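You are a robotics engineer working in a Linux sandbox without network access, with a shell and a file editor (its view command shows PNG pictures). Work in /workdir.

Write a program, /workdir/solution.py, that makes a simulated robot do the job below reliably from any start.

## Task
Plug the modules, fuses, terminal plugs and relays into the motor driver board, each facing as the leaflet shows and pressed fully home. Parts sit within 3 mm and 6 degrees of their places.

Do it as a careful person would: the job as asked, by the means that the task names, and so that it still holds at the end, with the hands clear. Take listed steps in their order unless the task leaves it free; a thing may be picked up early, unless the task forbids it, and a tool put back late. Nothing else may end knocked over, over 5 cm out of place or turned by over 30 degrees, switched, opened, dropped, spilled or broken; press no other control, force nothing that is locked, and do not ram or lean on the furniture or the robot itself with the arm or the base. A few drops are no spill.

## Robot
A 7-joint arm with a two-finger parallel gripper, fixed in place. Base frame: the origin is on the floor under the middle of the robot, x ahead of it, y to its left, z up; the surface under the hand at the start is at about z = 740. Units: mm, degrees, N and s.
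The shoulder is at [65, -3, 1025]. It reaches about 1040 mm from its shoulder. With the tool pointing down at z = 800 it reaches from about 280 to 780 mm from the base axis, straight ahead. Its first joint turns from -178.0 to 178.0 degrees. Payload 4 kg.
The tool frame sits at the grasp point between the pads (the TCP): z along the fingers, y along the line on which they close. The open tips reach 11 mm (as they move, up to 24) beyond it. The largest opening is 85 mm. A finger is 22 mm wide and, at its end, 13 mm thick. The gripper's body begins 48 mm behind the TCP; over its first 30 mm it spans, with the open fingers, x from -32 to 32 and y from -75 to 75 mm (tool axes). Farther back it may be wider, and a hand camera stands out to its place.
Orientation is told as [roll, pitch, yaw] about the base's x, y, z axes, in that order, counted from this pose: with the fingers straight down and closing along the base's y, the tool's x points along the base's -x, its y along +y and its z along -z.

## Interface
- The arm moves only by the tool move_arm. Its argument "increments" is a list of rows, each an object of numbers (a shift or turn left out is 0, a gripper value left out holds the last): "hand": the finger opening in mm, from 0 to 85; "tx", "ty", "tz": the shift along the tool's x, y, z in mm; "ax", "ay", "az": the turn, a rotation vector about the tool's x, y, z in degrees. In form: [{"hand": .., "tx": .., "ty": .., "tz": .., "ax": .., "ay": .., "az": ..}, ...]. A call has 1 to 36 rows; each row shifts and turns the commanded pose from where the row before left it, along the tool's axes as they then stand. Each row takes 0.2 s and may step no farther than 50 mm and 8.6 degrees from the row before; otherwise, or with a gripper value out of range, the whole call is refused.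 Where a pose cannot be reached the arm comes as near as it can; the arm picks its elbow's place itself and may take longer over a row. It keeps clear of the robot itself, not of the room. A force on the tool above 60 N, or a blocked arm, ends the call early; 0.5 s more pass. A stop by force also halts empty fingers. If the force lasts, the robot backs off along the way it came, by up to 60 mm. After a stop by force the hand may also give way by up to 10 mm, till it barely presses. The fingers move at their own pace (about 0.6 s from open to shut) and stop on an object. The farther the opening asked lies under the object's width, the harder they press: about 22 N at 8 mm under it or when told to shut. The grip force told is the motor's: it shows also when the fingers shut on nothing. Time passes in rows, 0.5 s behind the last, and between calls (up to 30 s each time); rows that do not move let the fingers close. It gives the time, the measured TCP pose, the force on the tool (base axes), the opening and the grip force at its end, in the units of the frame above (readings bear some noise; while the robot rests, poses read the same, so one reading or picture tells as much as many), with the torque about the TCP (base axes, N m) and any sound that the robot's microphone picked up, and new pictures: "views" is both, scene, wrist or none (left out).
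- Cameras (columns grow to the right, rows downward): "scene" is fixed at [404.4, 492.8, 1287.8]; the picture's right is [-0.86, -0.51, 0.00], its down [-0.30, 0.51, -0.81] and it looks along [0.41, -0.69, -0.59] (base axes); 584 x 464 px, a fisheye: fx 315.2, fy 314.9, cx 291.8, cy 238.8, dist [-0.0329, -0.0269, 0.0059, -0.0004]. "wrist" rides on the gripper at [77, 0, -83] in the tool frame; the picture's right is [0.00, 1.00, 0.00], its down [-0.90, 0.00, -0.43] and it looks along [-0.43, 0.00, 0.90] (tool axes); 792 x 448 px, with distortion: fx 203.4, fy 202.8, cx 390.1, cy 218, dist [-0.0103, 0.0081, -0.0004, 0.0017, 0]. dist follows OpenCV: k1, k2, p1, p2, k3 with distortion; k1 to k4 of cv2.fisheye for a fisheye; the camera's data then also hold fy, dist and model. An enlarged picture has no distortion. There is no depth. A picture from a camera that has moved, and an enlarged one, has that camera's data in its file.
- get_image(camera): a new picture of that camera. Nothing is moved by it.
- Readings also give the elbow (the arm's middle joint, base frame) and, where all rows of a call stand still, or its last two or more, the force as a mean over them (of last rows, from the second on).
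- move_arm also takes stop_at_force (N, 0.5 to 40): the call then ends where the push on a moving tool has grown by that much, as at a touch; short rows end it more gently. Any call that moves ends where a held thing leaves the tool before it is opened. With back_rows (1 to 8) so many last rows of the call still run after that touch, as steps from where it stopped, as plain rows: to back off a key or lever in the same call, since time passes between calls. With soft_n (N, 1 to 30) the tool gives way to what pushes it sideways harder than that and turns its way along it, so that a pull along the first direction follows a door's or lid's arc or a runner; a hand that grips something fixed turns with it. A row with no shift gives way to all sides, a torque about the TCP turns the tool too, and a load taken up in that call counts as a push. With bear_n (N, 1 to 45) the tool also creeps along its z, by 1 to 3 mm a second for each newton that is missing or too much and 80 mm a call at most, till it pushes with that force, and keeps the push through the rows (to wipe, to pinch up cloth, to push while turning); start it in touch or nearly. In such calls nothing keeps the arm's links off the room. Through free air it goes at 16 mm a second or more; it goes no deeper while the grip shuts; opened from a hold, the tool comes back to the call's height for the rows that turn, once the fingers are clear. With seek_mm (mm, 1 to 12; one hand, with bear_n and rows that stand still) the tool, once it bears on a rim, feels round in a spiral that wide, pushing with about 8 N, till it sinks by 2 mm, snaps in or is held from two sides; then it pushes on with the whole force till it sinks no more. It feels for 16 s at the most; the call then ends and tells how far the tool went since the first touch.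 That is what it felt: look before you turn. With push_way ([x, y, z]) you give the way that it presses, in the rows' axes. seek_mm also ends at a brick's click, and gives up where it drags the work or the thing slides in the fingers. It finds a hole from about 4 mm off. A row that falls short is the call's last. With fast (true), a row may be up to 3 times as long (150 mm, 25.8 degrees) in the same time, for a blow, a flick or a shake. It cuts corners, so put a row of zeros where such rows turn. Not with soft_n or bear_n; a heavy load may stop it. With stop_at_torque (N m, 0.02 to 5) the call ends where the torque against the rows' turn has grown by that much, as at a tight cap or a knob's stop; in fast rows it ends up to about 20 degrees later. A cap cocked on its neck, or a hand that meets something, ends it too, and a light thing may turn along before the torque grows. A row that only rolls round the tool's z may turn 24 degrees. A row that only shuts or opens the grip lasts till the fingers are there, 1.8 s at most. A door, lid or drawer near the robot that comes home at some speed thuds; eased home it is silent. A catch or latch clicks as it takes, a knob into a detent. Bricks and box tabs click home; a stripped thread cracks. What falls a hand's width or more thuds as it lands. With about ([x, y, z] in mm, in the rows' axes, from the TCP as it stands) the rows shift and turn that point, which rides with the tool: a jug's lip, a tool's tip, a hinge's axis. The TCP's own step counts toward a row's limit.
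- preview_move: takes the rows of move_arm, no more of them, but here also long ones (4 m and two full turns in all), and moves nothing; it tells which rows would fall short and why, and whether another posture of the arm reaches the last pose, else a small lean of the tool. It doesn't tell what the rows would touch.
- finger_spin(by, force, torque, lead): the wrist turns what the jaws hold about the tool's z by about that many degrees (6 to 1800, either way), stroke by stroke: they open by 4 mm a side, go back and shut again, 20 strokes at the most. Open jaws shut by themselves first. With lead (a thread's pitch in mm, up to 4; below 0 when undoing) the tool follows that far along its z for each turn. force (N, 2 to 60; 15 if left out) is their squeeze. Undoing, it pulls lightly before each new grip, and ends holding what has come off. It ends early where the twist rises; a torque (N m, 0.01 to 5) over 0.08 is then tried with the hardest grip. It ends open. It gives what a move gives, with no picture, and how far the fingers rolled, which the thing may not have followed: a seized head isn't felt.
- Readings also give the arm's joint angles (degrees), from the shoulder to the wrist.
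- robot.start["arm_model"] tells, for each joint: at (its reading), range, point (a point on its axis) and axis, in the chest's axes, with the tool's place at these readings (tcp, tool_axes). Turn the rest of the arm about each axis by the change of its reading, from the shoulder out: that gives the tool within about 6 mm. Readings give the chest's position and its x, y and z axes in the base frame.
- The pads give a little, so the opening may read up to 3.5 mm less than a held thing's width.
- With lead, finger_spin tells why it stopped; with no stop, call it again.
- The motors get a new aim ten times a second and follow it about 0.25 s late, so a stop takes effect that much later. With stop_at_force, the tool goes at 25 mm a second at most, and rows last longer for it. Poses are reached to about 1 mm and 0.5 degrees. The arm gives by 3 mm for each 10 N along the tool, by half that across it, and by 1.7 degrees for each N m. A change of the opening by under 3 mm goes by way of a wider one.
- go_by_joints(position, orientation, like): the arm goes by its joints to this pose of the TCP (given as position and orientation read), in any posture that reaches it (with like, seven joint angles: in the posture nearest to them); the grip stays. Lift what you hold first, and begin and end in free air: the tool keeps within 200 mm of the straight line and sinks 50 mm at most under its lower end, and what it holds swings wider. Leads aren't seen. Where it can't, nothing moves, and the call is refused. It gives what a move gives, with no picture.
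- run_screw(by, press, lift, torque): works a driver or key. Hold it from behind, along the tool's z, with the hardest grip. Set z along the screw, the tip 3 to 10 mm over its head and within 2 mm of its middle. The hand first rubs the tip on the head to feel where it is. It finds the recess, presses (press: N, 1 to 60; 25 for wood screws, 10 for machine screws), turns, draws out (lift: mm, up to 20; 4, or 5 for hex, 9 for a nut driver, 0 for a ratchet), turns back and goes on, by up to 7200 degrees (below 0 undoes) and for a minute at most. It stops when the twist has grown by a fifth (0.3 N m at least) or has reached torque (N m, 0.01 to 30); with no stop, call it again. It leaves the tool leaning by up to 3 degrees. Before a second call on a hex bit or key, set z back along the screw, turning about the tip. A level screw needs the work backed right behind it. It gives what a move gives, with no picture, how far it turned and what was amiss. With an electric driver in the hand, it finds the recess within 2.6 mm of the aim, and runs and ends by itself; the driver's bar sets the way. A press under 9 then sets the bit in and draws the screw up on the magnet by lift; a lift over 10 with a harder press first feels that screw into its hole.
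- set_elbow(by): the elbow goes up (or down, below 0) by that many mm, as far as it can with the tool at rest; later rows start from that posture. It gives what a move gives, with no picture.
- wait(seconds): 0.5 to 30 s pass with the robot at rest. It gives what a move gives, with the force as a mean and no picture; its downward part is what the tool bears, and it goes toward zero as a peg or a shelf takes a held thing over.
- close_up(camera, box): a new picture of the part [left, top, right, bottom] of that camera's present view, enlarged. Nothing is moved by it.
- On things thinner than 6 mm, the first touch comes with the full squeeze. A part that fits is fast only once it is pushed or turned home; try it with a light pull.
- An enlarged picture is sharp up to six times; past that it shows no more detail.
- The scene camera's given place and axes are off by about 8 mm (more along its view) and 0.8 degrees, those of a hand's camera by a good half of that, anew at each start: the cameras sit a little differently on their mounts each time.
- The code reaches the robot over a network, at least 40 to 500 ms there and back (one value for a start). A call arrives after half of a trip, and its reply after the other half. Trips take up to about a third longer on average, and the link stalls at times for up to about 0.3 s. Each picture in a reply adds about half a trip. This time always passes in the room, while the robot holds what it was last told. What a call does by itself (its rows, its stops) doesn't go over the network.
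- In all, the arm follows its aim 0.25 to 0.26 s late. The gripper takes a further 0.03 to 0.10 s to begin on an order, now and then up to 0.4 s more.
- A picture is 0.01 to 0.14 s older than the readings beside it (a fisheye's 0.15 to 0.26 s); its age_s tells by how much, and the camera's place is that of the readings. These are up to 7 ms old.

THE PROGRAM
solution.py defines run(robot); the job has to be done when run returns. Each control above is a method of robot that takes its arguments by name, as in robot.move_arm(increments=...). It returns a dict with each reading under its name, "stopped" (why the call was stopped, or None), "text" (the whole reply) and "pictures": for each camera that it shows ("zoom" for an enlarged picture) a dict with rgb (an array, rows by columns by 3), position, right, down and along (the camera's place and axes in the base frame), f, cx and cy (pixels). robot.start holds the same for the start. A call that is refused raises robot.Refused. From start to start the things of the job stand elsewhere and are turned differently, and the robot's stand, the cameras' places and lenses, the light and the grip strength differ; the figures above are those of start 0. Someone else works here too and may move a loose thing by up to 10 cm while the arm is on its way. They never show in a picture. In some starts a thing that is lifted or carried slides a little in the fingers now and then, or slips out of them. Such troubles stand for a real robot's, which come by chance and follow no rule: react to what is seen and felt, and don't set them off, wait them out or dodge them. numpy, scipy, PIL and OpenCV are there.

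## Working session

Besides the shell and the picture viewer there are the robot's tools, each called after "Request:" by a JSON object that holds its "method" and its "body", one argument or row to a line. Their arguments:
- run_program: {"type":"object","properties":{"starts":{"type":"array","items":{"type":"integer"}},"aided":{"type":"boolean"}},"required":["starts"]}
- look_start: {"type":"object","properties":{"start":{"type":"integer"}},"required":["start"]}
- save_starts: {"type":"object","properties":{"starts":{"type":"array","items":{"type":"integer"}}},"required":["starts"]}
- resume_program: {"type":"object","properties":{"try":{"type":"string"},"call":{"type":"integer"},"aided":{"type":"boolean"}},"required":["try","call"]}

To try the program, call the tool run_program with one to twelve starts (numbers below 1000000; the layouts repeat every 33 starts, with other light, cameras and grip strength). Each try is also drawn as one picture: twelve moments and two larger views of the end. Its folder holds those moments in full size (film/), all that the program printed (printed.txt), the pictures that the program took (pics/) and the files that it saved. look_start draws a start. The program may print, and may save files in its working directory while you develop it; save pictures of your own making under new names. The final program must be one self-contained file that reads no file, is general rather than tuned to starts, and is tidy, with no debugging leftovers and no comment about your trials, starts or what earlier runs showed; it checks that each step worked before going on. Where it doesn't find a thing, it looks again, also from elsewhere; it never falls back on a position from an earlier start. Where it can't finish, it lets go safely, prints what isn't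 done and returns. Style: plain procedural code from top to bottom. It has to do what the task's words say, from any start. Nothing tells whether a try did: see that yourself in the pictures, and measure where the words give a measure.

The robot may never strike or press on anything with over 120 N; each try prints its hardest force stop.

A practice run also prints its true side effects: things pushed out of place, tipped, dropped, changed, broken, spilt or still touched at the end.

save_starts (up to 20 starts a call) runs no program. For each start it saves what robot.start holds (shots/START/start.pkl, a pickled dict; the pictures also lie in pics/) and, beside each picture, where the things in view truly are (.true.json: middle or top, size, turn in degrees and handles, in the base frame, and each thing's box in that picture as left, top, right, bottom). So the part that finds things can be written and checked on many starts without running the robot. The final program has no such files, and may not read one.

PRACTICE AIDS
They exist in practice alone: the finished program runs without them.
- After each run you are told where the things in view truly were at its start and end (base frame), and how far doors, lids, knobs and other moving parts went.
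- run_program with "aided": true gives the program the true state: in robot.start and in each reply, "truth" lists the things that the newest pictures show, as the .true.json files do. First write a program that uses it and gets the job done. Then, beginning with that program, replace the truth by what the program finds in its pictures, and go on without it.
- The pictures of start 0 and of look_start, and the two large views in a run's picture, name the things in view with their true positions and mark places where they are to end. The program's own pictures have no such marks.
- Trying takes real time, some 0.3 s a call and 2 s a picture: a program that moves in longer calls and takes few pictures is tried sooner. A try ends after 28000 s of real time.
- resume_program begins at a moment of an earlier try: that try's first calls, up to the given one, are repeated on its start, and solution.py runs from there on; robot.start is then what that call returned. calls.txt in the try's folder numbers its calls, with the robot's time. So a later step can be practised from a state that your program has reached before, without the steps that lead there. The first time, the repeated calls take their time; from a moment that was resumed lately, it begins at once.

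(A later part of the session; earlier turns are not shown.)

```bash
cd /workdir; ls; wc -l src/*; cat dev/build.sh
```

```text
__pycache__
dev
m.png
m2.png
m3.png
pics
runs
shots
solution.py
src
src_v1
src_v2
src_v3
src_v4
src_v5
start0
   236 src/10_models.py
   282 src/20_geometry.py
   496 src/30_vision.py
   224 src/40_motion.py
   447 src/50_find.py
   304 src/60_plan.py
   424 src/70_work.py
  2413 total
#!/bin/bash
# usage: build.sh [extra files]  -> solution.py
cd /workdir; cat src/*.py "$@" > solution.py; python3 -m py_compile solution.py && echo built $(wc -l < solution.py)
```

```bash
cd /workdir; cat src/70_work*
```

```text
# ---------------------------------------------------------------------------------------------
# Picking, setting down and plugging in
# ---------------------------------------------------------------------------------------------

SQUEEZE = 10  # how far under a part's width the fingers are told to shut
# Where the pins feel for their slots, along the pads and across them.
FEELING = [(0, 0), (0, 0), (1.6, 0), (-1.6, 0), (0, 1.3), (0, -1.3), (3, 0), (-3, 0)]


def without(parts, *excepted):
    return [part for part in parts if not any(part is other for other in excepted)]


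def view_of(part):
    view = look(middle_of(part), 70)
    paint_backdrop(view, part)
    return view


def shift_seen(part):
    """How far a loose part lies from where it was seen, judged from here; None if it is gone."""
    stiffness = np.diag([3000.0] * 3 + [2, 2, 300])
    pose, agreement = fit_edges(part.name, part.pose, [view_of(part)], prior=(part.pose, stiffness))
    twist = difference(part.pose, pose, KINDS[part.name].middle)
    if agreement < 0.33 or np.linalg.norm(twist[3:]) > 1.8 or apart(pose, part.pose)[1] > 6:
        return np.zeros(3) if part.confirmed else None
    return twist[3:] * [1, 1, 0] * (0.6 if agreement > 0.6 else 0)


def come_down(part, tool, tolerance):
    """Bring the fingers down beside a part, gently."""
    part.tried.append((inverse(part.pose) @ tool)[:3, :3])
    out = way_out(tool)
    slide(shifted(tool, 30 * out))
    if not feel(shifted(tool, 4 * out), 4, stride=4):
        feel(tool, 3, stride=1)
    if job.reading["stopped"] and apart(job.tool, tool)[0] > 2.5:
        raise Setback("the fingers met something on their way down")
    edge_to(tool, tolerance)


def hover(plan, opening):
    """Go to the pose over a plan's start; a side that there is no way to counts as tried."""
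    try:
        travel(shifted(plan.tool, HOVER * way_out(plan.tool)), opening)
    except Setback:
        plan.part.tried.append((inverse(plan.part.pose) @ plan.tool)[:3, :3])
        raise


def push(plan):
    """Slide a loose part along with the shut fingertips."""
    hover(plan, 0)
    come_down(plan.part, plan.tool, 0.5)
    start = job.tool
    feel(shifted(job.aim, plan.length * plan.way), 6, stride=3)
    plan.part.pose = pushed(plan.part, plan.way, (job.tool - start)[:3, 3] @ plan.way)
    end = shifted(job.tool, UP - 2 * plan.way)
    slide(end, stride=2)
    slide(shifted(end, HOVER * way_out(end)), stride=10)
    look_again(plan.part)


def pick(plan):
    """Take hold of a loose part and lift it."""
    part = plan.part
    hover(plan, plan.opening)
    shift = shift_seen(part)
    if shift is None:
        raise Setback("it isn't where it was")
    part.pose, tool = shifted(part.pose, shift), shifted(plan.tool, shift)
    come_down(part, tool, 0.45 if KINDS[part.name].symmetric else 0.7)
    part.grip = inverse(job.tool) @ part.pose
    part.grip[1, 3] = (inverse(tool) @ part.pose)[1, 3]
    set_fingers(max(plan.width - SQUEEZE, 0))
    part.width, part.first_grip = job.reading["opening"], part.grip
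    if not max(plan.width - 6, 2) < part.width < plan.width + 3:
        set_fingers(plan.opening)
        raise Setback("the fingers didn't close on it as planned")
    job.held = part
    slide(shifted(tool, 6 * UP), stride=3)
    slide(shifted(tool, HOVER * UP), stride=15)
    measure_grip(part)


def measure_grip(part):
    """See how the held part sits in the fingers, where it may slide, turn or jam askew.

    Gives the fit, with its lead over the part facing the other way.
    """
    name, middle, view = part.name, KINDS[part.name].middle, view_of(part)
    expected, closing = job.tool @ part.first_grip, job.tool[:3, 1]
    sight, level = unit(middle_of(part) - view.camera[:3, 3]), unit(np.cross(closing, UP))
    axes = np.kron(np.eye(2), np.c_[level, closing, np.cross(level, closing)])
    firm, loose = ((expected, axes @ np.diag(stiffness) @ axes.T)
                   for stiffness in ([2e4, 2000, 2e4, 15, 10, 8], [300, 100, 300, 6, 10, 0.5]))
    slips = [np.r_[np.radians(askew * sight + turned * closing), slid * np.cross(sight, closing)]
             for askew, turned, slid in itertools.product((0, -8, 8), (0, -18, 18), (0, -2.5, 2.5))]
    fits = [fit_edges(name, expected, [view], prior=firm)]
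    fits += [fit_edges(name, twisted(expected, middle, slip), [view], prior=loose) for slip in slips]
    poses, stiff = [pose for pose, _ in fits], KINDS[name].area / 2
    moves = np.array([difference(expected, pose, middle) @ axes for pose in poses])
    merits = (np.array([edge_support(name, pose, view) for pose in poses])
              + fine_scores(name, poses, [view], doubt=0.5)[0] / 12
              - moves ** 2 @ [stiff, stiff, stiff, 0.7, 1, 0.15] - 4 * (np.arange(len(poses)) > 0))
    fit, = rate_fits(name, [fits[merits.argmax()]], [view])
    part.pose, part.grip = fit.pose, inverse(job.tool) @ fit.pose
    if merits.argmax() > 0:
        part.first_grip = part.grip
    fit.lead = facing_lead(fit, [view])
    return fit


def let_go(part, spare):
    """Ease off, open the fingers by `spare` mm and draw them away."""
    follow([shifted(job.tool, 0.2 * UP)] * 2)
    job.held = None
    set_fingers(min(part.width + spare, 85), rows=3)
    start, out = job.aim, way_out(job.aim)
    slide(shifted(start, 10 * out), stride=5)
    slide(shifted(start, HOVER * out))


def lower_until_touch(goal):
    if not feel(shifted(goal, 5 * UP), 4, stride=4):
        feel(shifted(goal, -3 * UP), 2.5, stride=0.8)


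def put_aside(part):
    """Set the held part down on a free stretch of the table, so that it can be gripped better."""
    for tool in resting_places(part):
        lying = tool @ part.grip
        try:
            travel(shifted(tool, HOVER * UP))
        except Setback:
            if job.held is None:
                raise
            continue
        measure_grip(part)
        if apart(lying @ inverse(part.grip), tool)[1] < 10:
            tool = lying @ inverse(part.grip)
        slide(shifted(tool, 25 * UP))
        lower_until_touch(tool)
        let_go(part, 10)
        rest, found = rest_of(part.name, part.pose), look_again(part)
        if found is not None and rest_of(part.name, found.pose) != rest:
            job.toppled[part.name, rest] += 1
        return
    raise Setback("there is no place to set it down")


def pushes(home, start, stride):
    """Push down in steps from `start` mm above the tool pose `home`, giving way to the side.

    After each step it gives the tool's height above `home` and the force; it ends at a snap.
    """
    idle, aside = np.array(job.reading["ft_force"]), np.zeros(3)
    outward = unit((home[:3, 3] - job.shoulder) * [1, 1, 0])
    force, job.snapped = np.zeros(3), False
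    for height in np.arange(start - stride, -40, -stride):
        goal = shifted(home, aside + height * UP - 0.06 * max(force[2], 0) * outward)
        moved = follow(straight(job.aim, goal, stride / 2 + 0.1) + [goal])
        force = job.reading["ft_force"] - idle
        yield job.tool[2, 3] - home[2, 3], force[2]
        if job.snapped or not moved or np.linalg.norm((job.tool - home)[:2, 3]) > 3.2:
            return
        aside[:2] += force[:2] / 8 * (force[2] > 2)


def push_in(home, pins):
    """Push the held part's pins into the slots under them; tells whether they went in."""
    touch = None
    for height, force in pushes(home, pins + 1, 2.5):
        if job.snapped:
            return True
        if force < 2.5 and height < pins - 4.5:
            return False
        if touch is None and force > 2:
            touch = height
        if force > 15 and touch - height < 0.9:
            return False
        if force > 22:
            return True
    return False


def in_socket(name, pose, seat):
    """Whether a part at some pose has its pins in the socket and faces the right way."""
    x, y, height = (inverse(seat) @ pose)[:3, 3]
    return (np.hypot(x, y) < 2.2 and -3 < height < KINDS[name].pin_length - 0.5
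            and min(apart(pose, turned)[1] for turned in twins(name, seat)) < 14)


def best_seat(part, seat):
    """The seat, turned by half a turn if that suits the grip; None if the grip doesn't allow it."""
    poses, widths = inverse(part.grip)[None], np.array([part.width])
    costs = [seating_costs(part, shifted(pose, 3 * UP), poses, widths)[0]
             for pose in twins(part.name, seat)]
    return twins(part.name, seat)[np.argmin(costs)] if np.isfinite(min(costs)) else None


def plug_in(part, seat):
    """Feel the held part into its socket and let go of it there; tells whether that worked."""
    pins, seat = KINDS[part.name].pin_length, best_seat(part, seat)
    if seat is None:
        return False
    travel(shifted(seat @ inverse(part.grip), (pins + 40) * UP))
    for along, across in FEELING:
        slide(shifted(seat @ inverse(part.grip), (pins + 14) * UP))
        fit = measure_grip(part)
        if fit.agreement < 0.25 or min(part.lead, 200) + fit.lead < 0 or best_seat(part, seat) is None:
            return False
        home = seat @ inverse(part.grip)
        closing = unit(home[:3, 1] * [1, 1, 0])
        home = shifted(home, along * np.cross(closing, UP) + across * closing)
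        slide(shifted(home, (pins + 12) * UP), stride=8)
        if feel(shifted(home, (pins + 3) * UP), 4, stride=3):
            slide(shifted(job.tool, 15 * UP), stride=5)
            continue
        edge_to(shifted(home, (pins + 2.5) * UP), 0.8)
        if push_in(home, pins):
            if not job.snapped:
                follow([shifted(job.tool, -1.5 * UP)] * 2)
                measure_grip(part)
            if job.snapped or in_socket(part.name, part.pose, seat):
                let_go(part, 8)
                part.pose = seat
                return True
        slide(shifted(job.tool, (pins + 6) * UP), stride=4)
    return False


def looks_home(part, views):
    """Whether a plugged part shows in the views as it should at its seat."""
    stiffness = np.diag([3000, 3000, 3000, 5, 5, 5])
    fit, = rate_fits(part.name, [fit_edges(part.name, part.pose, views, prior=(part.pose, stiffness))],
                     views)
    distance, angle = apart(fit.pose, part.pose)
    return (fit.agreement > 0.4 and fit.match > 0.3 and distance < 2.2 and angle < 5
            and facing_lead(fit, views) > -30)


def press_home(part):
    """Press a part that stands in its socket with the fingertips; tells whether it feels home."""
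    opening, top = KINDS[part.name].press
    turns = turn("z", [0, 180] if opening else [0, 180, 90, 270]) @ TOOL_DOWN
    tools = part.pose @ make_pose(turns, (top + tip_reach(opening)) * UP)
    openings = np.full(len(tools), opening)
    costs = reach_costs(tools) + room_costs(tools, openings, openings, surroundings(part))
    costs += abs(posture(tools)[0] - job.reading["joint angles"]).max(1) / 200
    home = tools[costs.argmin()]
    travel(shifted(home, 45 * UP), opening)
    slide(shifted(home, 14 * UP))
    touched = feel(shifted(home, -2.5 * UP), 3, stride=2)
    height = job.tool[2, 3] - home[2, 3]
    if touched and height < KINDS[part.name].pin_length + 2:
        for height, force in pushes(home, height, 4):
            if force > 28 or height < -3:
                break
    slide(shifted(job.tool, 8 * UP), stride=4)
    slide(shifted(home, HOVER * UP))
    return touched and (job.snapped and abs(height) < 2.5 or -1.6 < height < 0.8)


def make_sure(part):
    """Look at a plugged part from two sides and press it; tells whether it is home."""
    views = []
    for _ in range(2):
        views.append(look_anew(middle_of(part), 80, views))
        paint_backdrop(views[-1], part)
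    fit = search_pose(part.name, views, middle_of(part), 4, [part.pose, shifted(part.pose, 3 * UP)])
    if fit.agreement > 0.45 and fit.match > 0.3 and not in_socket(part.name, fit.pose, part.pose):
        return False
    return press_home(part)


def get_free():
    """After a setback: put down what is still held and lift the hand clear of everything."""
    part = job.held
    if part is not None:
        height = above_ground(place(part.pose, KINDS[part.name].hull)).min()
        try:
            lower_until_touch(shifted(job.tool, -max(height, 0) * UP))
            let_go(part, 10)
        except Setback:
            pass
    tips = place(job.tool, corners(finger_boxes(0, 85)).reshape(-1, 3))[:, 2].min()
    if tips < job.table + HOVER:
        slide(shifted(job.tool, (job.table + HOVER + 5 - tips) * UP), stride=8)


def look_again(part):
    """Forget where a part was and find it afresh; gives it, or None if it is lost."""
    job.loose, job.fitted = without(job.loose, part), without(job.fitted, part)
    point, known = middle_of(part), list(job.loose)
    if not (above_ground(point) < 30 and inspect(point) and part.name not in missing()):
        search_for(part.name, point)
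    found = min((other for other in without(job.loose, *known) if other.name == part.name),
                key=lambda other: np.linalg.norm(middle_of(other) - point), default=None)
    if found is not None:
        found.pose = min(twins(part.name, found.pose), key=lambda pose: apart(pose, part.pose)[1])
        found.tried, found.confirmed = part.tried, apart(found.pose, part.pose)[0] < 2.5
    return found


def plans(name, seat):
    """Steps that would bring one of a kind of part nearer to a seat, the best first.

    What lies on the socket is taken away first. A part that can't be gripped is pushed to
    where it can be; failing that, its neighbours are moved.
    """
    parts = sorted((part for part in job.loose if part.name == name),
                   key=lambda part: apart(part.pose, job.tool)[0] + 200 * len(part.tried))
    yield from (SimpleNamespace(action="press", part=part)
                for part in parts if in_socket(name, part.pose, seat))
    room = KINDS[name].solid + [[-2, -2, 0], [2, 2, 30]]
    in_the_way = [part for part in job.loose if clearance(seat[None], room, [part_body(part)])[0] < 0]
    targets = in_the_way or parts
    yield from (plan_grip(part, seat if part.name == name else None) for part in targets)
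    yield from map(plan_push, targets)
    neighbours = [other for part in targets for other in without(job.loose, part)
                  if apart(part.pose, other.pose)[0] < 80]
    yield from map(plan_grip, neighbours)
    yield from map(plan_push, neighbours)


def carry_out(plan, seat):
    """Take one step towards filling a seat; tells whether its part is home now."""
    part, job.snapped = plan.part, False
    if plan.action == "push":
        push(plan)
        return False
    if plan.action != "press":
        pick(plan)
        if plan.action == "move" or not plug_in(part, seat):
            put_aside(part)
            return False
    part.pose = seat
    job.loose, job.fitted = without(job.loose, part), job.fitted + [part]
    if job.snapped and looks_home(part, [view_of(part)]) or make_sure(part):
        return True
    look_again(part)
    return False


def fill(spot, attempts):
    """Get a part into one of the PLACES; tells whether it is home."""
    label, name, _, _ = spot
    seat = seat_of(spot)
    for attempt in range(attempts):
        if attempt == 8:
            job.loose = []
            follow_up(survey(), 1.0, -2.5)
        if not any(part.name == name for part in job.loose):
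            search_for(name)
        plan = next(filter(None, plans(name, seat)), None)
        if plan is None:
            return False
        try:
            if carry_out(plan, seat):
                return True
        except (Setback, job.robot.Refused) as setback:
            print(f"{label}: {setback}")
            get_free()
            look_again(plan.part)
    return False


def review():
    """Look over the board once more; a place whose part doesn't pass goes back on the list."""
    views = board_views(0)
    for spot in [spot for spot in PLACES if spot not in job.todo]:
        part = min(job.fitted, key=lambda part: apart(part.pose, seat_of(spot))[0])
        near = sorted((view for view in views if inside(view, project(view, middle_of(part)), 40)),
                      key=lambda view: -pixels_per_mm(view, middle_of(part)))[:3]
        for view in near:
            paint_backdrop(view, part)
        try:
            home = near and looks_home(part, near) or make_sure(part)
        except Setback:
            home = False
        if not home:
            job.todo.append(spot)
            look_again(part)


def begin(robot):
    """Note what the robot tells of itself at the start."""
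    job.robot, job.random = robot, np.random.default_rng(0)
    job.held, job.board, job.leaflet, job.loose, job.fitted = None, None, None, [], []
    job.offsets = []
    job.todo, job.snapped, job.surveys, job.toppled = list(PLACES), False, 0, Counter()
    note(robot.start)
    job.aim = job.tool
    pan, lift = robot.start["arm_model"]["point"][:2]
    chest = make_pose(np.transpose(robot.start["chest axes"]), robot.start["chest position"])
    job.shoulder = place(chest, np.array([pan[0], pan[1], lift[2]]))
    wrist = robot.start["pictures"]["wrist"]
    job.mount = inverse(job.tool) @ camera_pose(wrist)
    job.lens = SimpleNamespace(size=np.array(wrist["rgb"].shape[1::-1]), focal=wrist["f"],
                               centre=np.array([wrist["cx"], wrist["cy"]]))


def run(robot):
    begin(robot)
    try:
        follow_up(set_up(), 1.0, -2.5)
        for name in missing():
            if name in missing():
                search_for(name)
        for attempts in (16, 8, 5):
            for spot in list(job.todo):
                if fill(spot, attempts):
                    job.todo.remove(spot)
            review()
            if not job.todo:
                break
        travel(aimed(0, 0, job.board[:3, 3], 280), 85)
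    except (Setback, robot.Refused) as setback:
        print(f"Stopped: {setback}")
        get_free()
    print("Not done: " + ", ".join(spot[0] for spot in job.todo) if job.todo else "All parts are home.")
```

```bash
cd /workdir; cat src/60_plan*; cat src/40_motion*
```

```text
# ---------------------------------------------------------------------------------------------
# Choosing how to grip
# ---------------------------------------------------------------------------------------------

HOVER = 50  # how far above a grip the hand arrives and leaves


def pad_fits(face, along, aside):
    """Places for a pad on a face's points: how far it goes along and aside, and the grip's weakness."""
    depths, sides = face @ along, face @ aside
    step = max(np.ptp(depths) / 14, 0.7)
    tips, offsets = (values.ravel() for values in np.meshgrid(
        np.arange(depths.min() + 2.5, depths.max() + 2, step),
        np.arange(-12, 12.1, 2) + (sides.min() + sides.max()) / 2))
    touched = ((depths < tips[:, None]) & (depths > tips[:, None] - 30)
               & (abs(sides - offsets[:, None]) < FINGER_WIDTH / 2)).astype(float)
    counts = np.maximum(touched.sum(1), 1)
    centres = touched @ face / counts[:, None]
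    radii = np.sqrt(np.maximum(touched @ (face ** 2).sum(1) / counts - (centres ** 2).sum(1), 0.1))
    off_axis = np.linalg.norm(centres[:, :2], axis=1)
    off_pad = abs(centres @ aside - offsets)
    weakness = 5 / radii + 12 / np.sqrt(counts) + 0.7 * off_axis / radii + 0.04 * off_pad
    return tips, offsets, weakness


@lru_cache(maxsize=None)
def grasps(name):
    """All ways to grip a kind of part: the tool's poses in its frame, the widths and weaknesses."""
    kind, found = KINDS[name], []
    for (low, high), closing in itertools.product(kind.grips, (0, 1)):
        width, spans = high[closing] - low[closing], [np.arange(a + 0.35, b, 0.7) for a, b in zip(low, high)]
        spans[closing] = [0]
        face = np.array(list(itertools.product(*spans)))
        across = np.eye(3)[closing]
        for angle in np.arange(-180, 180, 7.5):
            along = turn("xy"[closing], angle) @ -UP
            aside = np.cross(across, along)
            tips, offsets, weakness = pad_fits(face, along, aside)
            points = (np.outer(tips - tip_reach(width), along) + np.outer(offsets, aside)
                      + across * (low + high) / 2)
            for sign in (1, -1):
                poses = make_pose(np.c_[sign * aside, sign * across, along], points)
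                boxes = np.r_[finger_boxes(width + 0.2, width + 8), hand_boxes(width)]
                boxes[:, 1, 2] += 1
                good = weakness < min(weakness.min() + 5, 9)
                good[good] = clearance(poses[good], boxes, [(make_pose(), kind.solid)], 1) > 0
                found += [(pose, width, weak, len(found)) for pose, weak in zip(poses[good], weakness[good])]
    poses, widths, weakness, firsts = map(np.array, zip(*found))
    return SimpleNamespace(poses=poses, widths=widths, weakness=weakness, firsts=firsts)


def lean_of(poses):
    return np.degrees(np.arccos(np.clip(-poses[..., 2, 2], -1, 1)))


def way_out(tools):
    """The direction in which the open fingers come and go: as near to up as their pads allow."""
    return unit(UP - tools[..., 2:3, 1] * tools[..., :3, 1])


def reach_costs(tools):
    """The arm's strain at tool poses and above them; infinite where it can't get there."""
    costs = np.where(lean_of(tools) < 66, 0.0, np.inf)
    for weight, rise in ((1, 0), (0.5, HOVER * UP), (0.5, HOVER * way_out(tools))):
        some = np.isfinite(costs)
        if some.any():
            costs[some] += weight * posture(shifted(tools, rise)[some])[1]
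    return costs


def room_costs(tools, widths, openings, bodies, least=0.35):
    """How tight it is for the hand at tool poses and on its way there; infinite where it collides."""
    costs = np.zeros(len(tools))
    for width, opening in set(zip(widths, openings)):
        for height in (0, 6, 15, 30, HOVER):
            some = np.flatnonzero((widths == width) & (openings == opening) & np.isfinite(costs))
            if not len(some):
                break
            poses = shifted(tools[some], height * way_out(tools[some]))
            fingers = clearance(poses, finger_boxes(opening if height else width, opening), bodies, 2.5)
            hand = clearance(poses, hand_boxes(opening), bodies, 8)
            tight = np.where((fingers > least) & (hand > 3), 0.3 * (2.5 - fingers) + 0.15 * (8 - hand), np.inf)
            costs[some] = np.maximum(costs[some], tight)
    return costs


def seat_of(spot):
    """The pose of the part that sits at one of the PLACES."""
    _, name, x, y = spot
    return job.board @ make_pose(position=[x, y, SOCKETS[KINDS[name].socket][2]])


def seating_costs(part, seat, poses, widths):
    """The cost of pushing a part into a seat with each of some grasps."""
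    tools = seat @ poses
    costs = reach_costs(tools) + (lean_of(tools) / 40) ** 2
    some = np.isfinite(costs)
    costs[some] += room_costs(tools[some], widths[some], widths[some] + 6, surroundings(part))
    return costs


def lying_poses(name, point):
    """The poses in which a part may be set down at a point of the table, and their risks."""
    kind, poses, risks = KINDS[name], [], []
    for index, (down, tip) in enumerate(rests(name)):
        if tip > 7:
            pose = levelled(make_pose(position=-kind.middle), kind.middle, down)
            pose = shifted(pose, -place(pose, kind.hull)[:, 2].min() * UP)
            poses += list(make_pose(turn("z", np.arange(0, 360, 20)), point) @ pose)
            risks += [2.5 + 20 / tip + 4 * job.toppled[name, index]] * 18
    return np.array(poses), np.array(risks)


def outlook(part, seat, point):
    """What it costs to get a part into a seat, with or without setting it down at a point.

    Gives, for each grasp, the cost of seating it and of setting it down first; and, for each way
    of lying there, the pose, the cost from there on and the best next grasp.
    """
    options = grasps(part.name)
    direct = np.min([seating_costs(part, pose, options.poses, options.widths)
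                     for pose in twins(part.name, seat)], axis=0) + options.weakness
    if KINDS[part.name].socket == "fuse":  # seen from straight above, its tilt doesn't show
        sights = unit(KINDS[part.name].middle - place_many(options.poses, CAMERA_PLACE[None])[:, 0])
        direct += 2.5 * (sights[:, 2] < -0.88)
    lying, risks = lying_poses(part.name, point)
    leaders, groups = np.unique(options.firsts, return_inverse=True)
    holds = np.empty((len(lying), len(direct)), np.float32)
    for first in range(0, len(lying), 18):
        tools = lying[first] @ options.poses
        costs = np.where(lean_of(tools) < 58, 0.5 * (lean_of(tools) / 45) ** 2, np.inf)
        some = np.isfinite(costs)
        costs[some] += room_costs(tools[some], options.widths[some], options.widths[some] + 10,
                                  [table_body()])
        turned = (lying[first:first + 18, None] @ options.poses[leaders]).reshape(-1, 4, 4)
        holds[first:first + 18] = costs + reach_costs(turned).reshape(18, -1)[:, groups]
    onward = direct
    for _ in range(2):
        values = risks + (holds + onward).min(1)
        following = (holds + onward).argmin(1)
        aside = (holds + values[:, None]).min(0) + 0.6 * options.weakness
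        onward = np.minimum(direct, aside)
    return SimpleNamespace(direct=direct, aside=aside, lying=lying, values=values, following=following)


def holding_costs(tools, widths, openings, bodies):
    """The cost of bringing the fingers round a loose part at each of some tool poses."""
    costs = 0.5 * (lean_of(tools) / 45) ** 2 + reach_costs(tools)
    some = np.isfinite(costs)
    costs[some] += room_costs(tools[some], widths[some], openings[some], bodies)
    return costs


def retry_costs(part, tools):
    """The cost of coming at a part from a side from which it has been tried before."""
    axes = part.pose[:3, :3].T @ tools[:, :3, :3]
    return sum(3.0 * (np.einsum("nij,ij->n", axes, tried) > 2.85) for tried in part.tried)


def seat_for(part):
    """The seat that a part of this kind is to go to next."""
    return next(seat_of(spot) for spot in job.todo + PLACES if spot[1] == part.name)


def plan_grip(part, seat=None):
    """The best way to take hold of a part for a seat, or just to move it; None if there is none."""
    options, bodies = grasps(part.name), surroundings(part)
    point = free_spots(middle_of(part), part)[0]
    ahead = outlook(part, seat_for(part) if seat is None else seat, point)
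    direct = (ahead.direct <= ahead.aside) & (seat is not None)
    tools, plans = part.pose @ options.poses, []
    onward = np.where(direct, ahead.direct, ahead.aside) + retry_costs(part, tools)
    for spare in (4.5, 2):
        openings = options.widths + 2 * spare
        costs = onward + holding_costs(tools, options.widths, openings, bodies) + 2 / spare
        best = costs.argmin()
        plans.append(SimpleNamespace(
            action="plug" if direct[best] else "move", part=part, tool=tools[best],
            width=options.widths[best], opening=openings[best], cost=costs[best]))
    plan = min(plans, key=lambda plan: plan.cost)
    return plan if np.isfinite(plan.cost) else None


def pushers(part, frames):
    """Tool poses in which the shut fingers stand ready to push a part along the frames' x axes.

    Also gives how unsure each push is. The fingertip should meet the part low and in its middle,
    and the more the fingers overhang it, the sooner they ride up on it.
    """
    count, kind = len(frames), KINDS[part.name]
    leans = job.random.uniform(-15, 35, count) * (job.random.random(count) < 0.8)
    sways = job.random.uniform(-45, 45, count) * (job.random.random(count) < 0.7)
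    quarters = job.random.integers(4, size=count)
    axes = frames @ turn("y", leans) @ turn("x", sways) @ turn("z", 90 * quarters) @ TOOL_DOWN
    tip = finger_boxes(0, -2 * TAPER)
    tip[:, 0, 2] = 0
    lowest = -np.sign(axes[:, 2].round(2)) * tip[0, 1]
    offsets, levels = job.random.uniform(-9, 9, count), place(part.pose, kind.hull)[:, 2]
    points = middle_of(part) + offsets[:, None] * frames[:, :, 1]
    points[:, 2] = levels.min() + (np.ptp(levels) - 5) * job.random.choice([0, 0.25, 0.5], count)
    tools = make_pose(axes, points - np.einsum("nij,nj->ni", axes, lowest))
    bites = -clearance(tools, tip, [(part.pose, kind.grips)])
    doubts = np.where(bites > 2.5, 5 / np.maximum(bites, 2) + (offsets / 4) ** 2, np.inf)
    tight = np.arange(count)
    while len(tight):
        tools[tight, :3, 3] -= frames[tight, :, 0]
        tight = tight[clearance(tools[tight], finger_boxes(0, 0), [part_body(part)], 2) < 1.5]
    overhangs = np.where(leans < 0, 3, 1 + quarters % 2 / 2) * leans
    return tools, doubts + (overhangs / 25) ** 2 + 2 * abs(np.sin(np.radians(sways)))


def pushed(part, way, length):
    """The pose in which a part ends when the flat of the fingers has pushed it along a way."""
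    kind = KINDS[part.name]
    pose = levelled(part.pose, kind.middle, rests(part.name)[rest_of(part.name, part.pose)][0])
    edge = pose[:3, abs(pose[2, :3]).argmin()]
    skew = np.arctan2(np.cross(edge, way)[2], edge @ way)
    squared = (skew + np.pi / 4) % (np.pi / 2) - np.pi / 4
    pose = twisted(pose, kind.middle, np.r_[0, 0, squared, length * way])
    return shifted(pose, -above_ground(place(pose, kind.hull)).min() * UP)


def awkwardness(part, poses):
    """How hard it would be to grip a part that lies the same way up at about each of some poses."""
    options, middle = grasps(part.name), KINDS[part.name].middle
    tools = poses[0] @ options.poses
    tips = place_many(tools, corners(finger_boxes(20, 20)).reshape(-1, 3))[..., 2].min(1)
    usable = (lean_of(tools) < 50) & (tips > place(poses[0], KINDS[part.name].hull)[:, 2].min())
    some = job.random.permutation(np.flatnonzero(usable))[:120]
    middles = poses[:, :3, :3] @ middle + poses[:, :3, 3]
    distances = np.linalg.norm(middles - free_spots(middle_of(part), part)[0], axis=1)
    column = np.array([box(0, 0, 1, 1, 130, 300)])
    headroom = clearance(make_pose(position=middles), column, surroundings(part), 120)
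    hopeless = 20 + distances / 30 - headroom / 10
    widths, total = np.tile(options.widths[some], len(poses)), distances / 150
    for skew in np.radians([-12, 0, 12]):
        skewed = twisted(poses, middle, np.array([0, 0, skew, 0, 0, 0]))
        tools = (skewed[:, None] @ options.poses[some]).reshape(-1, 4, 4)
        costs = holding_costs(tools, widths, widths + 8, surroundings(part))
        total += np.minimum(costs.reshape(len(poses), -1).min(1), hopeless) / 3
    return total


def plan_push(part):
    """A push that slides a part to where it can be gripped more easily, or None."""
    kind, bodies = KINDS[part.name], surroundings(part)
    headings = job.random.choice(np.r_[0:360:15, 0:360:90, 0:360:90], 30000)
    frames = job.board[:3, :3] @ turn("z", headings)
    (starts, costs), ways, shut = pushers(part, frames), frames[:, :, 0], np.zeros(len(frames))
    tools = shifted(starts, (1 + TAPER * abs(starts[:, 2, 1:2])) * UP)  # just off the ground
    costs += holding_costs(tools, shut, shut, bodies) + retry_costs(part, tools)
    core, plans = kind.grips + [[1.5] * 3, [-1.5] * 3], {}
    for length in range(7, 130, 7):
        some = np.flatnonzero(np.isfinite(costs))
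        if not len(some):
            break
        moved = shifted(tools[some], length * ways[some])
        free = ((clearance(moved, finger_boxes(0, 0), bodies, 1) > 0.5)
                & (clearance(moved, hand_boxes(0), bodies, 4) > 3)
                & (clearance(shifted(part.pose, length * ways[some]), core, bodies, 1) > 0)
                & np.isfinite(reach_costs(moved)))
        costs[some[~free]] = np.inf
        for index in sorted(some[free], key=lambda index: -costs[index]):
            plans[headings[index], length] = SimpleNamespace(
                action="push", part=part, tool=starts[index], way=ways[index], length=length,
                cost=costs[index] + length / 80 + 20 / length)
    if not plans:
        return None
    plans = list(plans.values())
    ends = np.array([pushed(part, plan.way, plan.length) for plan in plans])
    return plans[np.argmin(awkwardness(part, ends) + [plan.cost for plan in plans])]


def resting_places(part):
    """Tool poses that set the held part down well for its next grip, the best first."""
    options, bodies = grasps(part.name), surroundings(part)
    spots = free_spots(middle_of(part), part)
    for _ in range(3):
        ahead = outlook(part, seat_for(part), spots[0])
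        tools, widths = ahead.lying @ inverse(part.grip), np.full(len(ahead.lying), part.width)
        costs = (np.minimum(ahead.values, 60) + reach_costs(tools) + 0.5 * (lean_of(tools) / 45) ** 2
                 + room_costs(tools, widths, widths + 8, bodies, least=-3))
        widths = options.widths[ahead.following]
        costs += np.minimum(room_costs(ahead.lying @ options.poses[ahead.following], widths,
                                       widths + 9, bodies), 6)
        costs += abs(posture(tools)[0] - job.reading["joint angles"]).max(1) / 300
        yield from (tools[choice] for choice in np.argsort(costs)[:3] if np.isfinite(costs[choice]))
        spots = spots[np.linalg.norm(spots - spots[0], axis=1) > 90]
    yield from places_as_it_hangs(part)


def places_as_it_hangs(part):
    """Tool poses that bring the held part down on a free spot without tipping it."""
    middle, tips = middle_of(part), corners(finger_boxes(part.width, part.width)).reshape(-1, 3)
    lowest = np.r_[place(part.pose, KINDS[part.name].hull), place(job.tool, tips)][:, 2].min()
    hanging = shifted(job.tool, -np.r_[middle[:2], lowest - 0.5])
    for spot in free_spots(middle, part)[:60:12]:
        tools = make_pose(turn("z", np.arange(0, 360, 20)), spot) @ hanging
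        widths = np.full(len(tools), part.width)
        costs = reach_costs(tools) + room_costs(tools, widths, widths + 8, surroundings(part), -3)
        if np.isfinite(costs.min()):
            yield tools[costs.argmin()]


# ---------------------------------------------------------------------------------------------
# Moving
# ---------------------------------------------------------------------------------------------

ROW_KEYS = ("tx", "ty", "tz", "ax", "ay", "az")


class Setback(Exception):
    """A step didn't work out; the part has to be looked at and planned for again."""


def note(reply):
    axes = Rotation.from_euler("xyz", reply["orientation"], degrees=True).as_matrix() @ TOOL_DOWN
    job.reading, job.tool = reply, make_pose(axes, reply["position"])
    job.snapped |= "snap" in str(reply.get("heard"))
    if job.held is not None:
        job.held.pose = job.tool @ job.held.grip


def check_hold():
    if job.held is not None and job.reading["opening"] < job.held.width - 4.5:
        job.held, job.aim = None, job.tool
        raise Setback("it slipped out of the fingers")


def rows_through(poses):
    """The rows that take the commanded pose through the poses."""
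    steps = inverse(np.array([job.aim] + list(poses[:-1]))) @ np.array(poses)
    turns = Rotation.from_matrix(steps[:, :3, :3]).as_rotvec(degrees=True)
    return [dict(zip(ROW_KEYS, map(float, row))) for row in np.c_[steps[:, :3, 3], turns]]


def straight(start, end, stride):
    """Poses on the straight way to `end`, at most `stride` mm and a quarter as many degrees apart."""
    distance, angle = apart(start, end)
    count = max(1, int(np.ceil(max(distance / stride, angle / min(max(stride / 4, 1), 8)))))
    shares = np.arange(1, count + 1)[:, None] / count
    return list(twisted(start, np.zeros(3), shares * difference(start, end)))


def follow(poses, opening=None, **options):
    """Move through the poses, one row each; tells whether the arm went on to the end."""
    for first in range(0, len(poses), 36):
        way = np.array([job.aim] + list(poses[first:first + 36]))
        rows = rows_through(way[1:])
        if opening is not None:
            rows[0]["hand"] = float(opening)
        note(job.robot.move_arm(increments=rows, **options))
        check_hold()
        if job.reading["stopped"]:
            fine = np.array([pose for pair in zip(way, way[1:]) for pose in straight(*pair, 0.3)])
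            job.aim = fine[np.linalg.norm(fine[:, :3, 3] - job.tool[:3, 3], axis=1).argmin()]
            if apart(job.aim, job.tool)[0] > 2 or apart(job.aim, job.tool)[1] > 1:
                job.aim = job.tool
            return False
        job.aim = way[-1]
    return True


def correct_aim(gain):
    """Draw the estimate of the commanded pose towards the pose that the free tool has taken."""
    job.aim = twisted(job.aim, np.zeros(3), gain * difference(job.aim, job.tool))


def slide(goal, stride=20, opening=None):
    """Move straight through free air."""
    arrived = follow(straight(job.aim, goal, stride) + [goal], opening)
    correct_aim(0.35)
    return arrived


def edge_to(goal, tolerance):
    """Get to a nearby pose within a tolerance, if the joints allow that."""
    for _ in range(6):
        follow([goal] * 2)
        if apart(job.tool, goal)[0] < tolerance or job.reading["stopped"]:
            break
        correct_aim(0.6)
        tolerance *= 1.15


def feel(goal, force, stride=2):
    """Move straight until something pushes back; tells whether it did."""
    return not follow(straight(job.aim, goal, stride), stop_at_force=force)


def set_fingers(opening, rows=4):
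    follow([job.aim] * rows, opening)


def to_polar(pose, last_joint):
    """Radius, bearing and height about the shoulder, the tool's lean (2) and its roll."""
    x, y, z = pose[:3, 3] - job.shoulder
    bearing = np.degrees(np.arctan2(y, x))
    axes = turn("z", -bearing) @ pose[:3, :3]
    lean = unit(np.cross(-UP, axes[:, 2])) * np.arccos(np.clip(-axes[2, 2], -1, 1))
    level = Rotation.from_rotvec(-lean).as_matrix() @ axes
    roll = np.degrees(np.arctan2(level[1, 0], level[0, 0]))
    roll += 360 * np.round((last_joint - roll) / 360)
    return np.array([np.hypot(x, y), bearing, z, *np.degrees(lean[:2]), roll])


def from_polar(polar):
    radius, bearing, height = polar[:, :3].T
    lean = Rotation.from_rotvec(np.c_[polar[:, 3:5], 0 * radius], degrees=True).as_matrix()
    frame = turn("z", bearing)
    return make_pose(frame @ lean @ turn("z", polar[:, 5] + 180) @ TOOL_DOWN,
                     job.shoulder + radius[:, None] * frame[:, :, 0] + height[:, None] * UP)


def row_lengths(poses):
    """How many full rows it takes from each pose to the next."""
    steps = inverse(poses[:-1]) @ poses[1:]
    return np.maximum(np.linalg.norm(steps[:, :3, 3], axis=1) / 46,
                      np.degrees(Rotation.from_matrix(steps[:, :3, :3]).magnitude()) / 7.9)


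def route(stations):
    """Poses, a quarter of a row apart, through stations in polar form, slowing down at each."""
    poses = [from_polar(stations[0][None])[0]]
    for start, end in zip(stations, stations[1:]):
        shares = np.linspace(0, 1, 21)
        way = np.r_[0, np.cumsum(row_lengths(from_polar(start + shares[:, None] * (end - start))))]
        if way[-1] > 0.01:
            rows = int(np.ceil(way[-1] + 0.6))
            pace = np.repeat(np.r_[np.ones(rows - 1), 0.4], 4)
            shares = np.interp(np.cumsum(pace) / pace.sum() * way[-1], way, shares)
            poses += list(from_polar(start + shares[:, None] * (end - start)))
    return np.array(poses)


def room_around(poses, openings, bodies, enough):
    """The least gap between the bodies and the hand with what it holds, at each pose."""
    boxes = np.r_[finger_boxes(min(openings), max(openings)), hand_boxes(max(openings))]
    gaps = clearance(poses, boxes, bodies, enough)
    if job.held is not None:
        solid = KINDS[job.held.name].solid
        gaps = np.minimum(gaps, clearance(poses @ job.held.grip, solid, bodies, enough))
    return gaps


def keeps_clear(poses, openings, bodies, margin=14):
    """Whether a way keeps a margin from the bodies; near its ends it may be as close as they are."""
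    gaps = room_around(poses, openings, bodies, margin)
    way = np.r_[0, np.cumsum(row_lengths(poses))]
    needed = np.minimum(np.minimum(gaps[0] + 3 * way, gaps[-1] + 3 * (way[-1] - way)), margin)
    return (gaps >= needed - 3).all()


def routes(goal):
    """Ways to a goal: the direct one, then higher ones, then those that begin or end along the tool."""
    poses = job.aim, goal
    last_joints = job.reading["joint angles"][6], posture(goal[None])[0][0, 6]
    start, end = map(to_polar, poses, last_joints)
    yield [start, end]
    for backs, height in itertools.product(((0, 0), (0, 90), (90, 0), (90, 90)),
                                           (90, 110, 135, 180, 250)):
        height += job.table - job.shoulder[2]
        drawn = [shifted(pose, -back * pose[:3, 2]) for pose, back in zip(poses, backs)]
        above = [np.r_[polar[:2], max(polar[2], height), polar[3:]]
                 for polar in map(to_polar, drawn, last_joints)]
        upright = [np.r_[np.clip(polar[0], 380, 520), polar[1], height, 0, 0, polar[5]]
                   for polar in above]
        for between in ([], upright[:1], upright[1:], upright):
            yield [start, above[0], *between, above[1], end]


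def falls_short(poses):
    """Whether the arm itself says that it couldn't follow the poses."""
    picks = np.unique(np.linspace(0, len(poses) - 1, 36).round().astype(int))
    try:
        reply = job.robot.preview_move(increments=rows_through([poses[pick] for pick in picks]))
    except job.robot.Refused:
        return True
    return "would fall short" in reply


def within_reach(poses):
    """Whether a way stays within easy reach once it has got there."""
    fine = np.isfinite(posture(poses)[1])
    return fine[fine.argmax():].all()


def unwind():
    """Bring a wound-up arm back to its usual posture, in the free air high above the table."""
    start = to_polar(job.aim, job.reading["joint angles"][6])
    high = np.array([380, start[1], job.table + 330 - job.shoulder[2], 0, 0, start[5]])
    follow(list(route([start, start + [0, 0, 70, 0, 0, 0], high])[4::4]))
    for lean, roll in itertools.product((40, 20, 0), (0, 90, -90)):
        rest = from_polar(np.array([[high[0] + 5 * lean, *high[1:3], 0, -lean, roll]]))
        angles = Rotation.from_matrix(rest[0, :3, :3] @ TOOL_DOWN).as_euler("xyz", degrees=True)
        try:
            note(job.robot.go_by_joints(position=rest[0, :3, 3].tolist(), orientation=angles.tolist(),
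                                        like=posture(rest)[0][0].tolist()))
        except job.robot.Refused:
            continue
        break
    job.aim = job.tool
    check_hold()


def travel(goal, opening=None):
    """Go to a pose on a way that is free and within reach."""
    if abs(job.reading["joint angles"][2]) > 90 or abs(job.reading["joint angles"][4]) > 105:
        unwind()
    openings = [job.reading["opening"]] + [opening] * (opening is not None)
    for stations in routes(goal):
        poses = route(stations)
        if len(poses) < 2:
            return slide(goal, opening=opening)
        rows = list(poses[4::4])
        if not (keeps_clear(poses, openings, [table_body(TALLEST_PART)])
                and keeps_clear(poses, openings, surroundings(but=job.held))
                and within_reach(poses[4::2]) and not falls_short(rows)):
            continue
        arrived = follow(rows + [goal], opening)
        distance, angle = apart(job.tool, goal)
        correct_aim(0.8 if distance < 4 and angle < 2 else 1)
        if not arrived or distance > 8 or angle > 4:
            raise Setback(f"the arm was stopped on its way ({job.reading['stopped']})")
        return
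    raise Setback("there is no free way for the arm")
```

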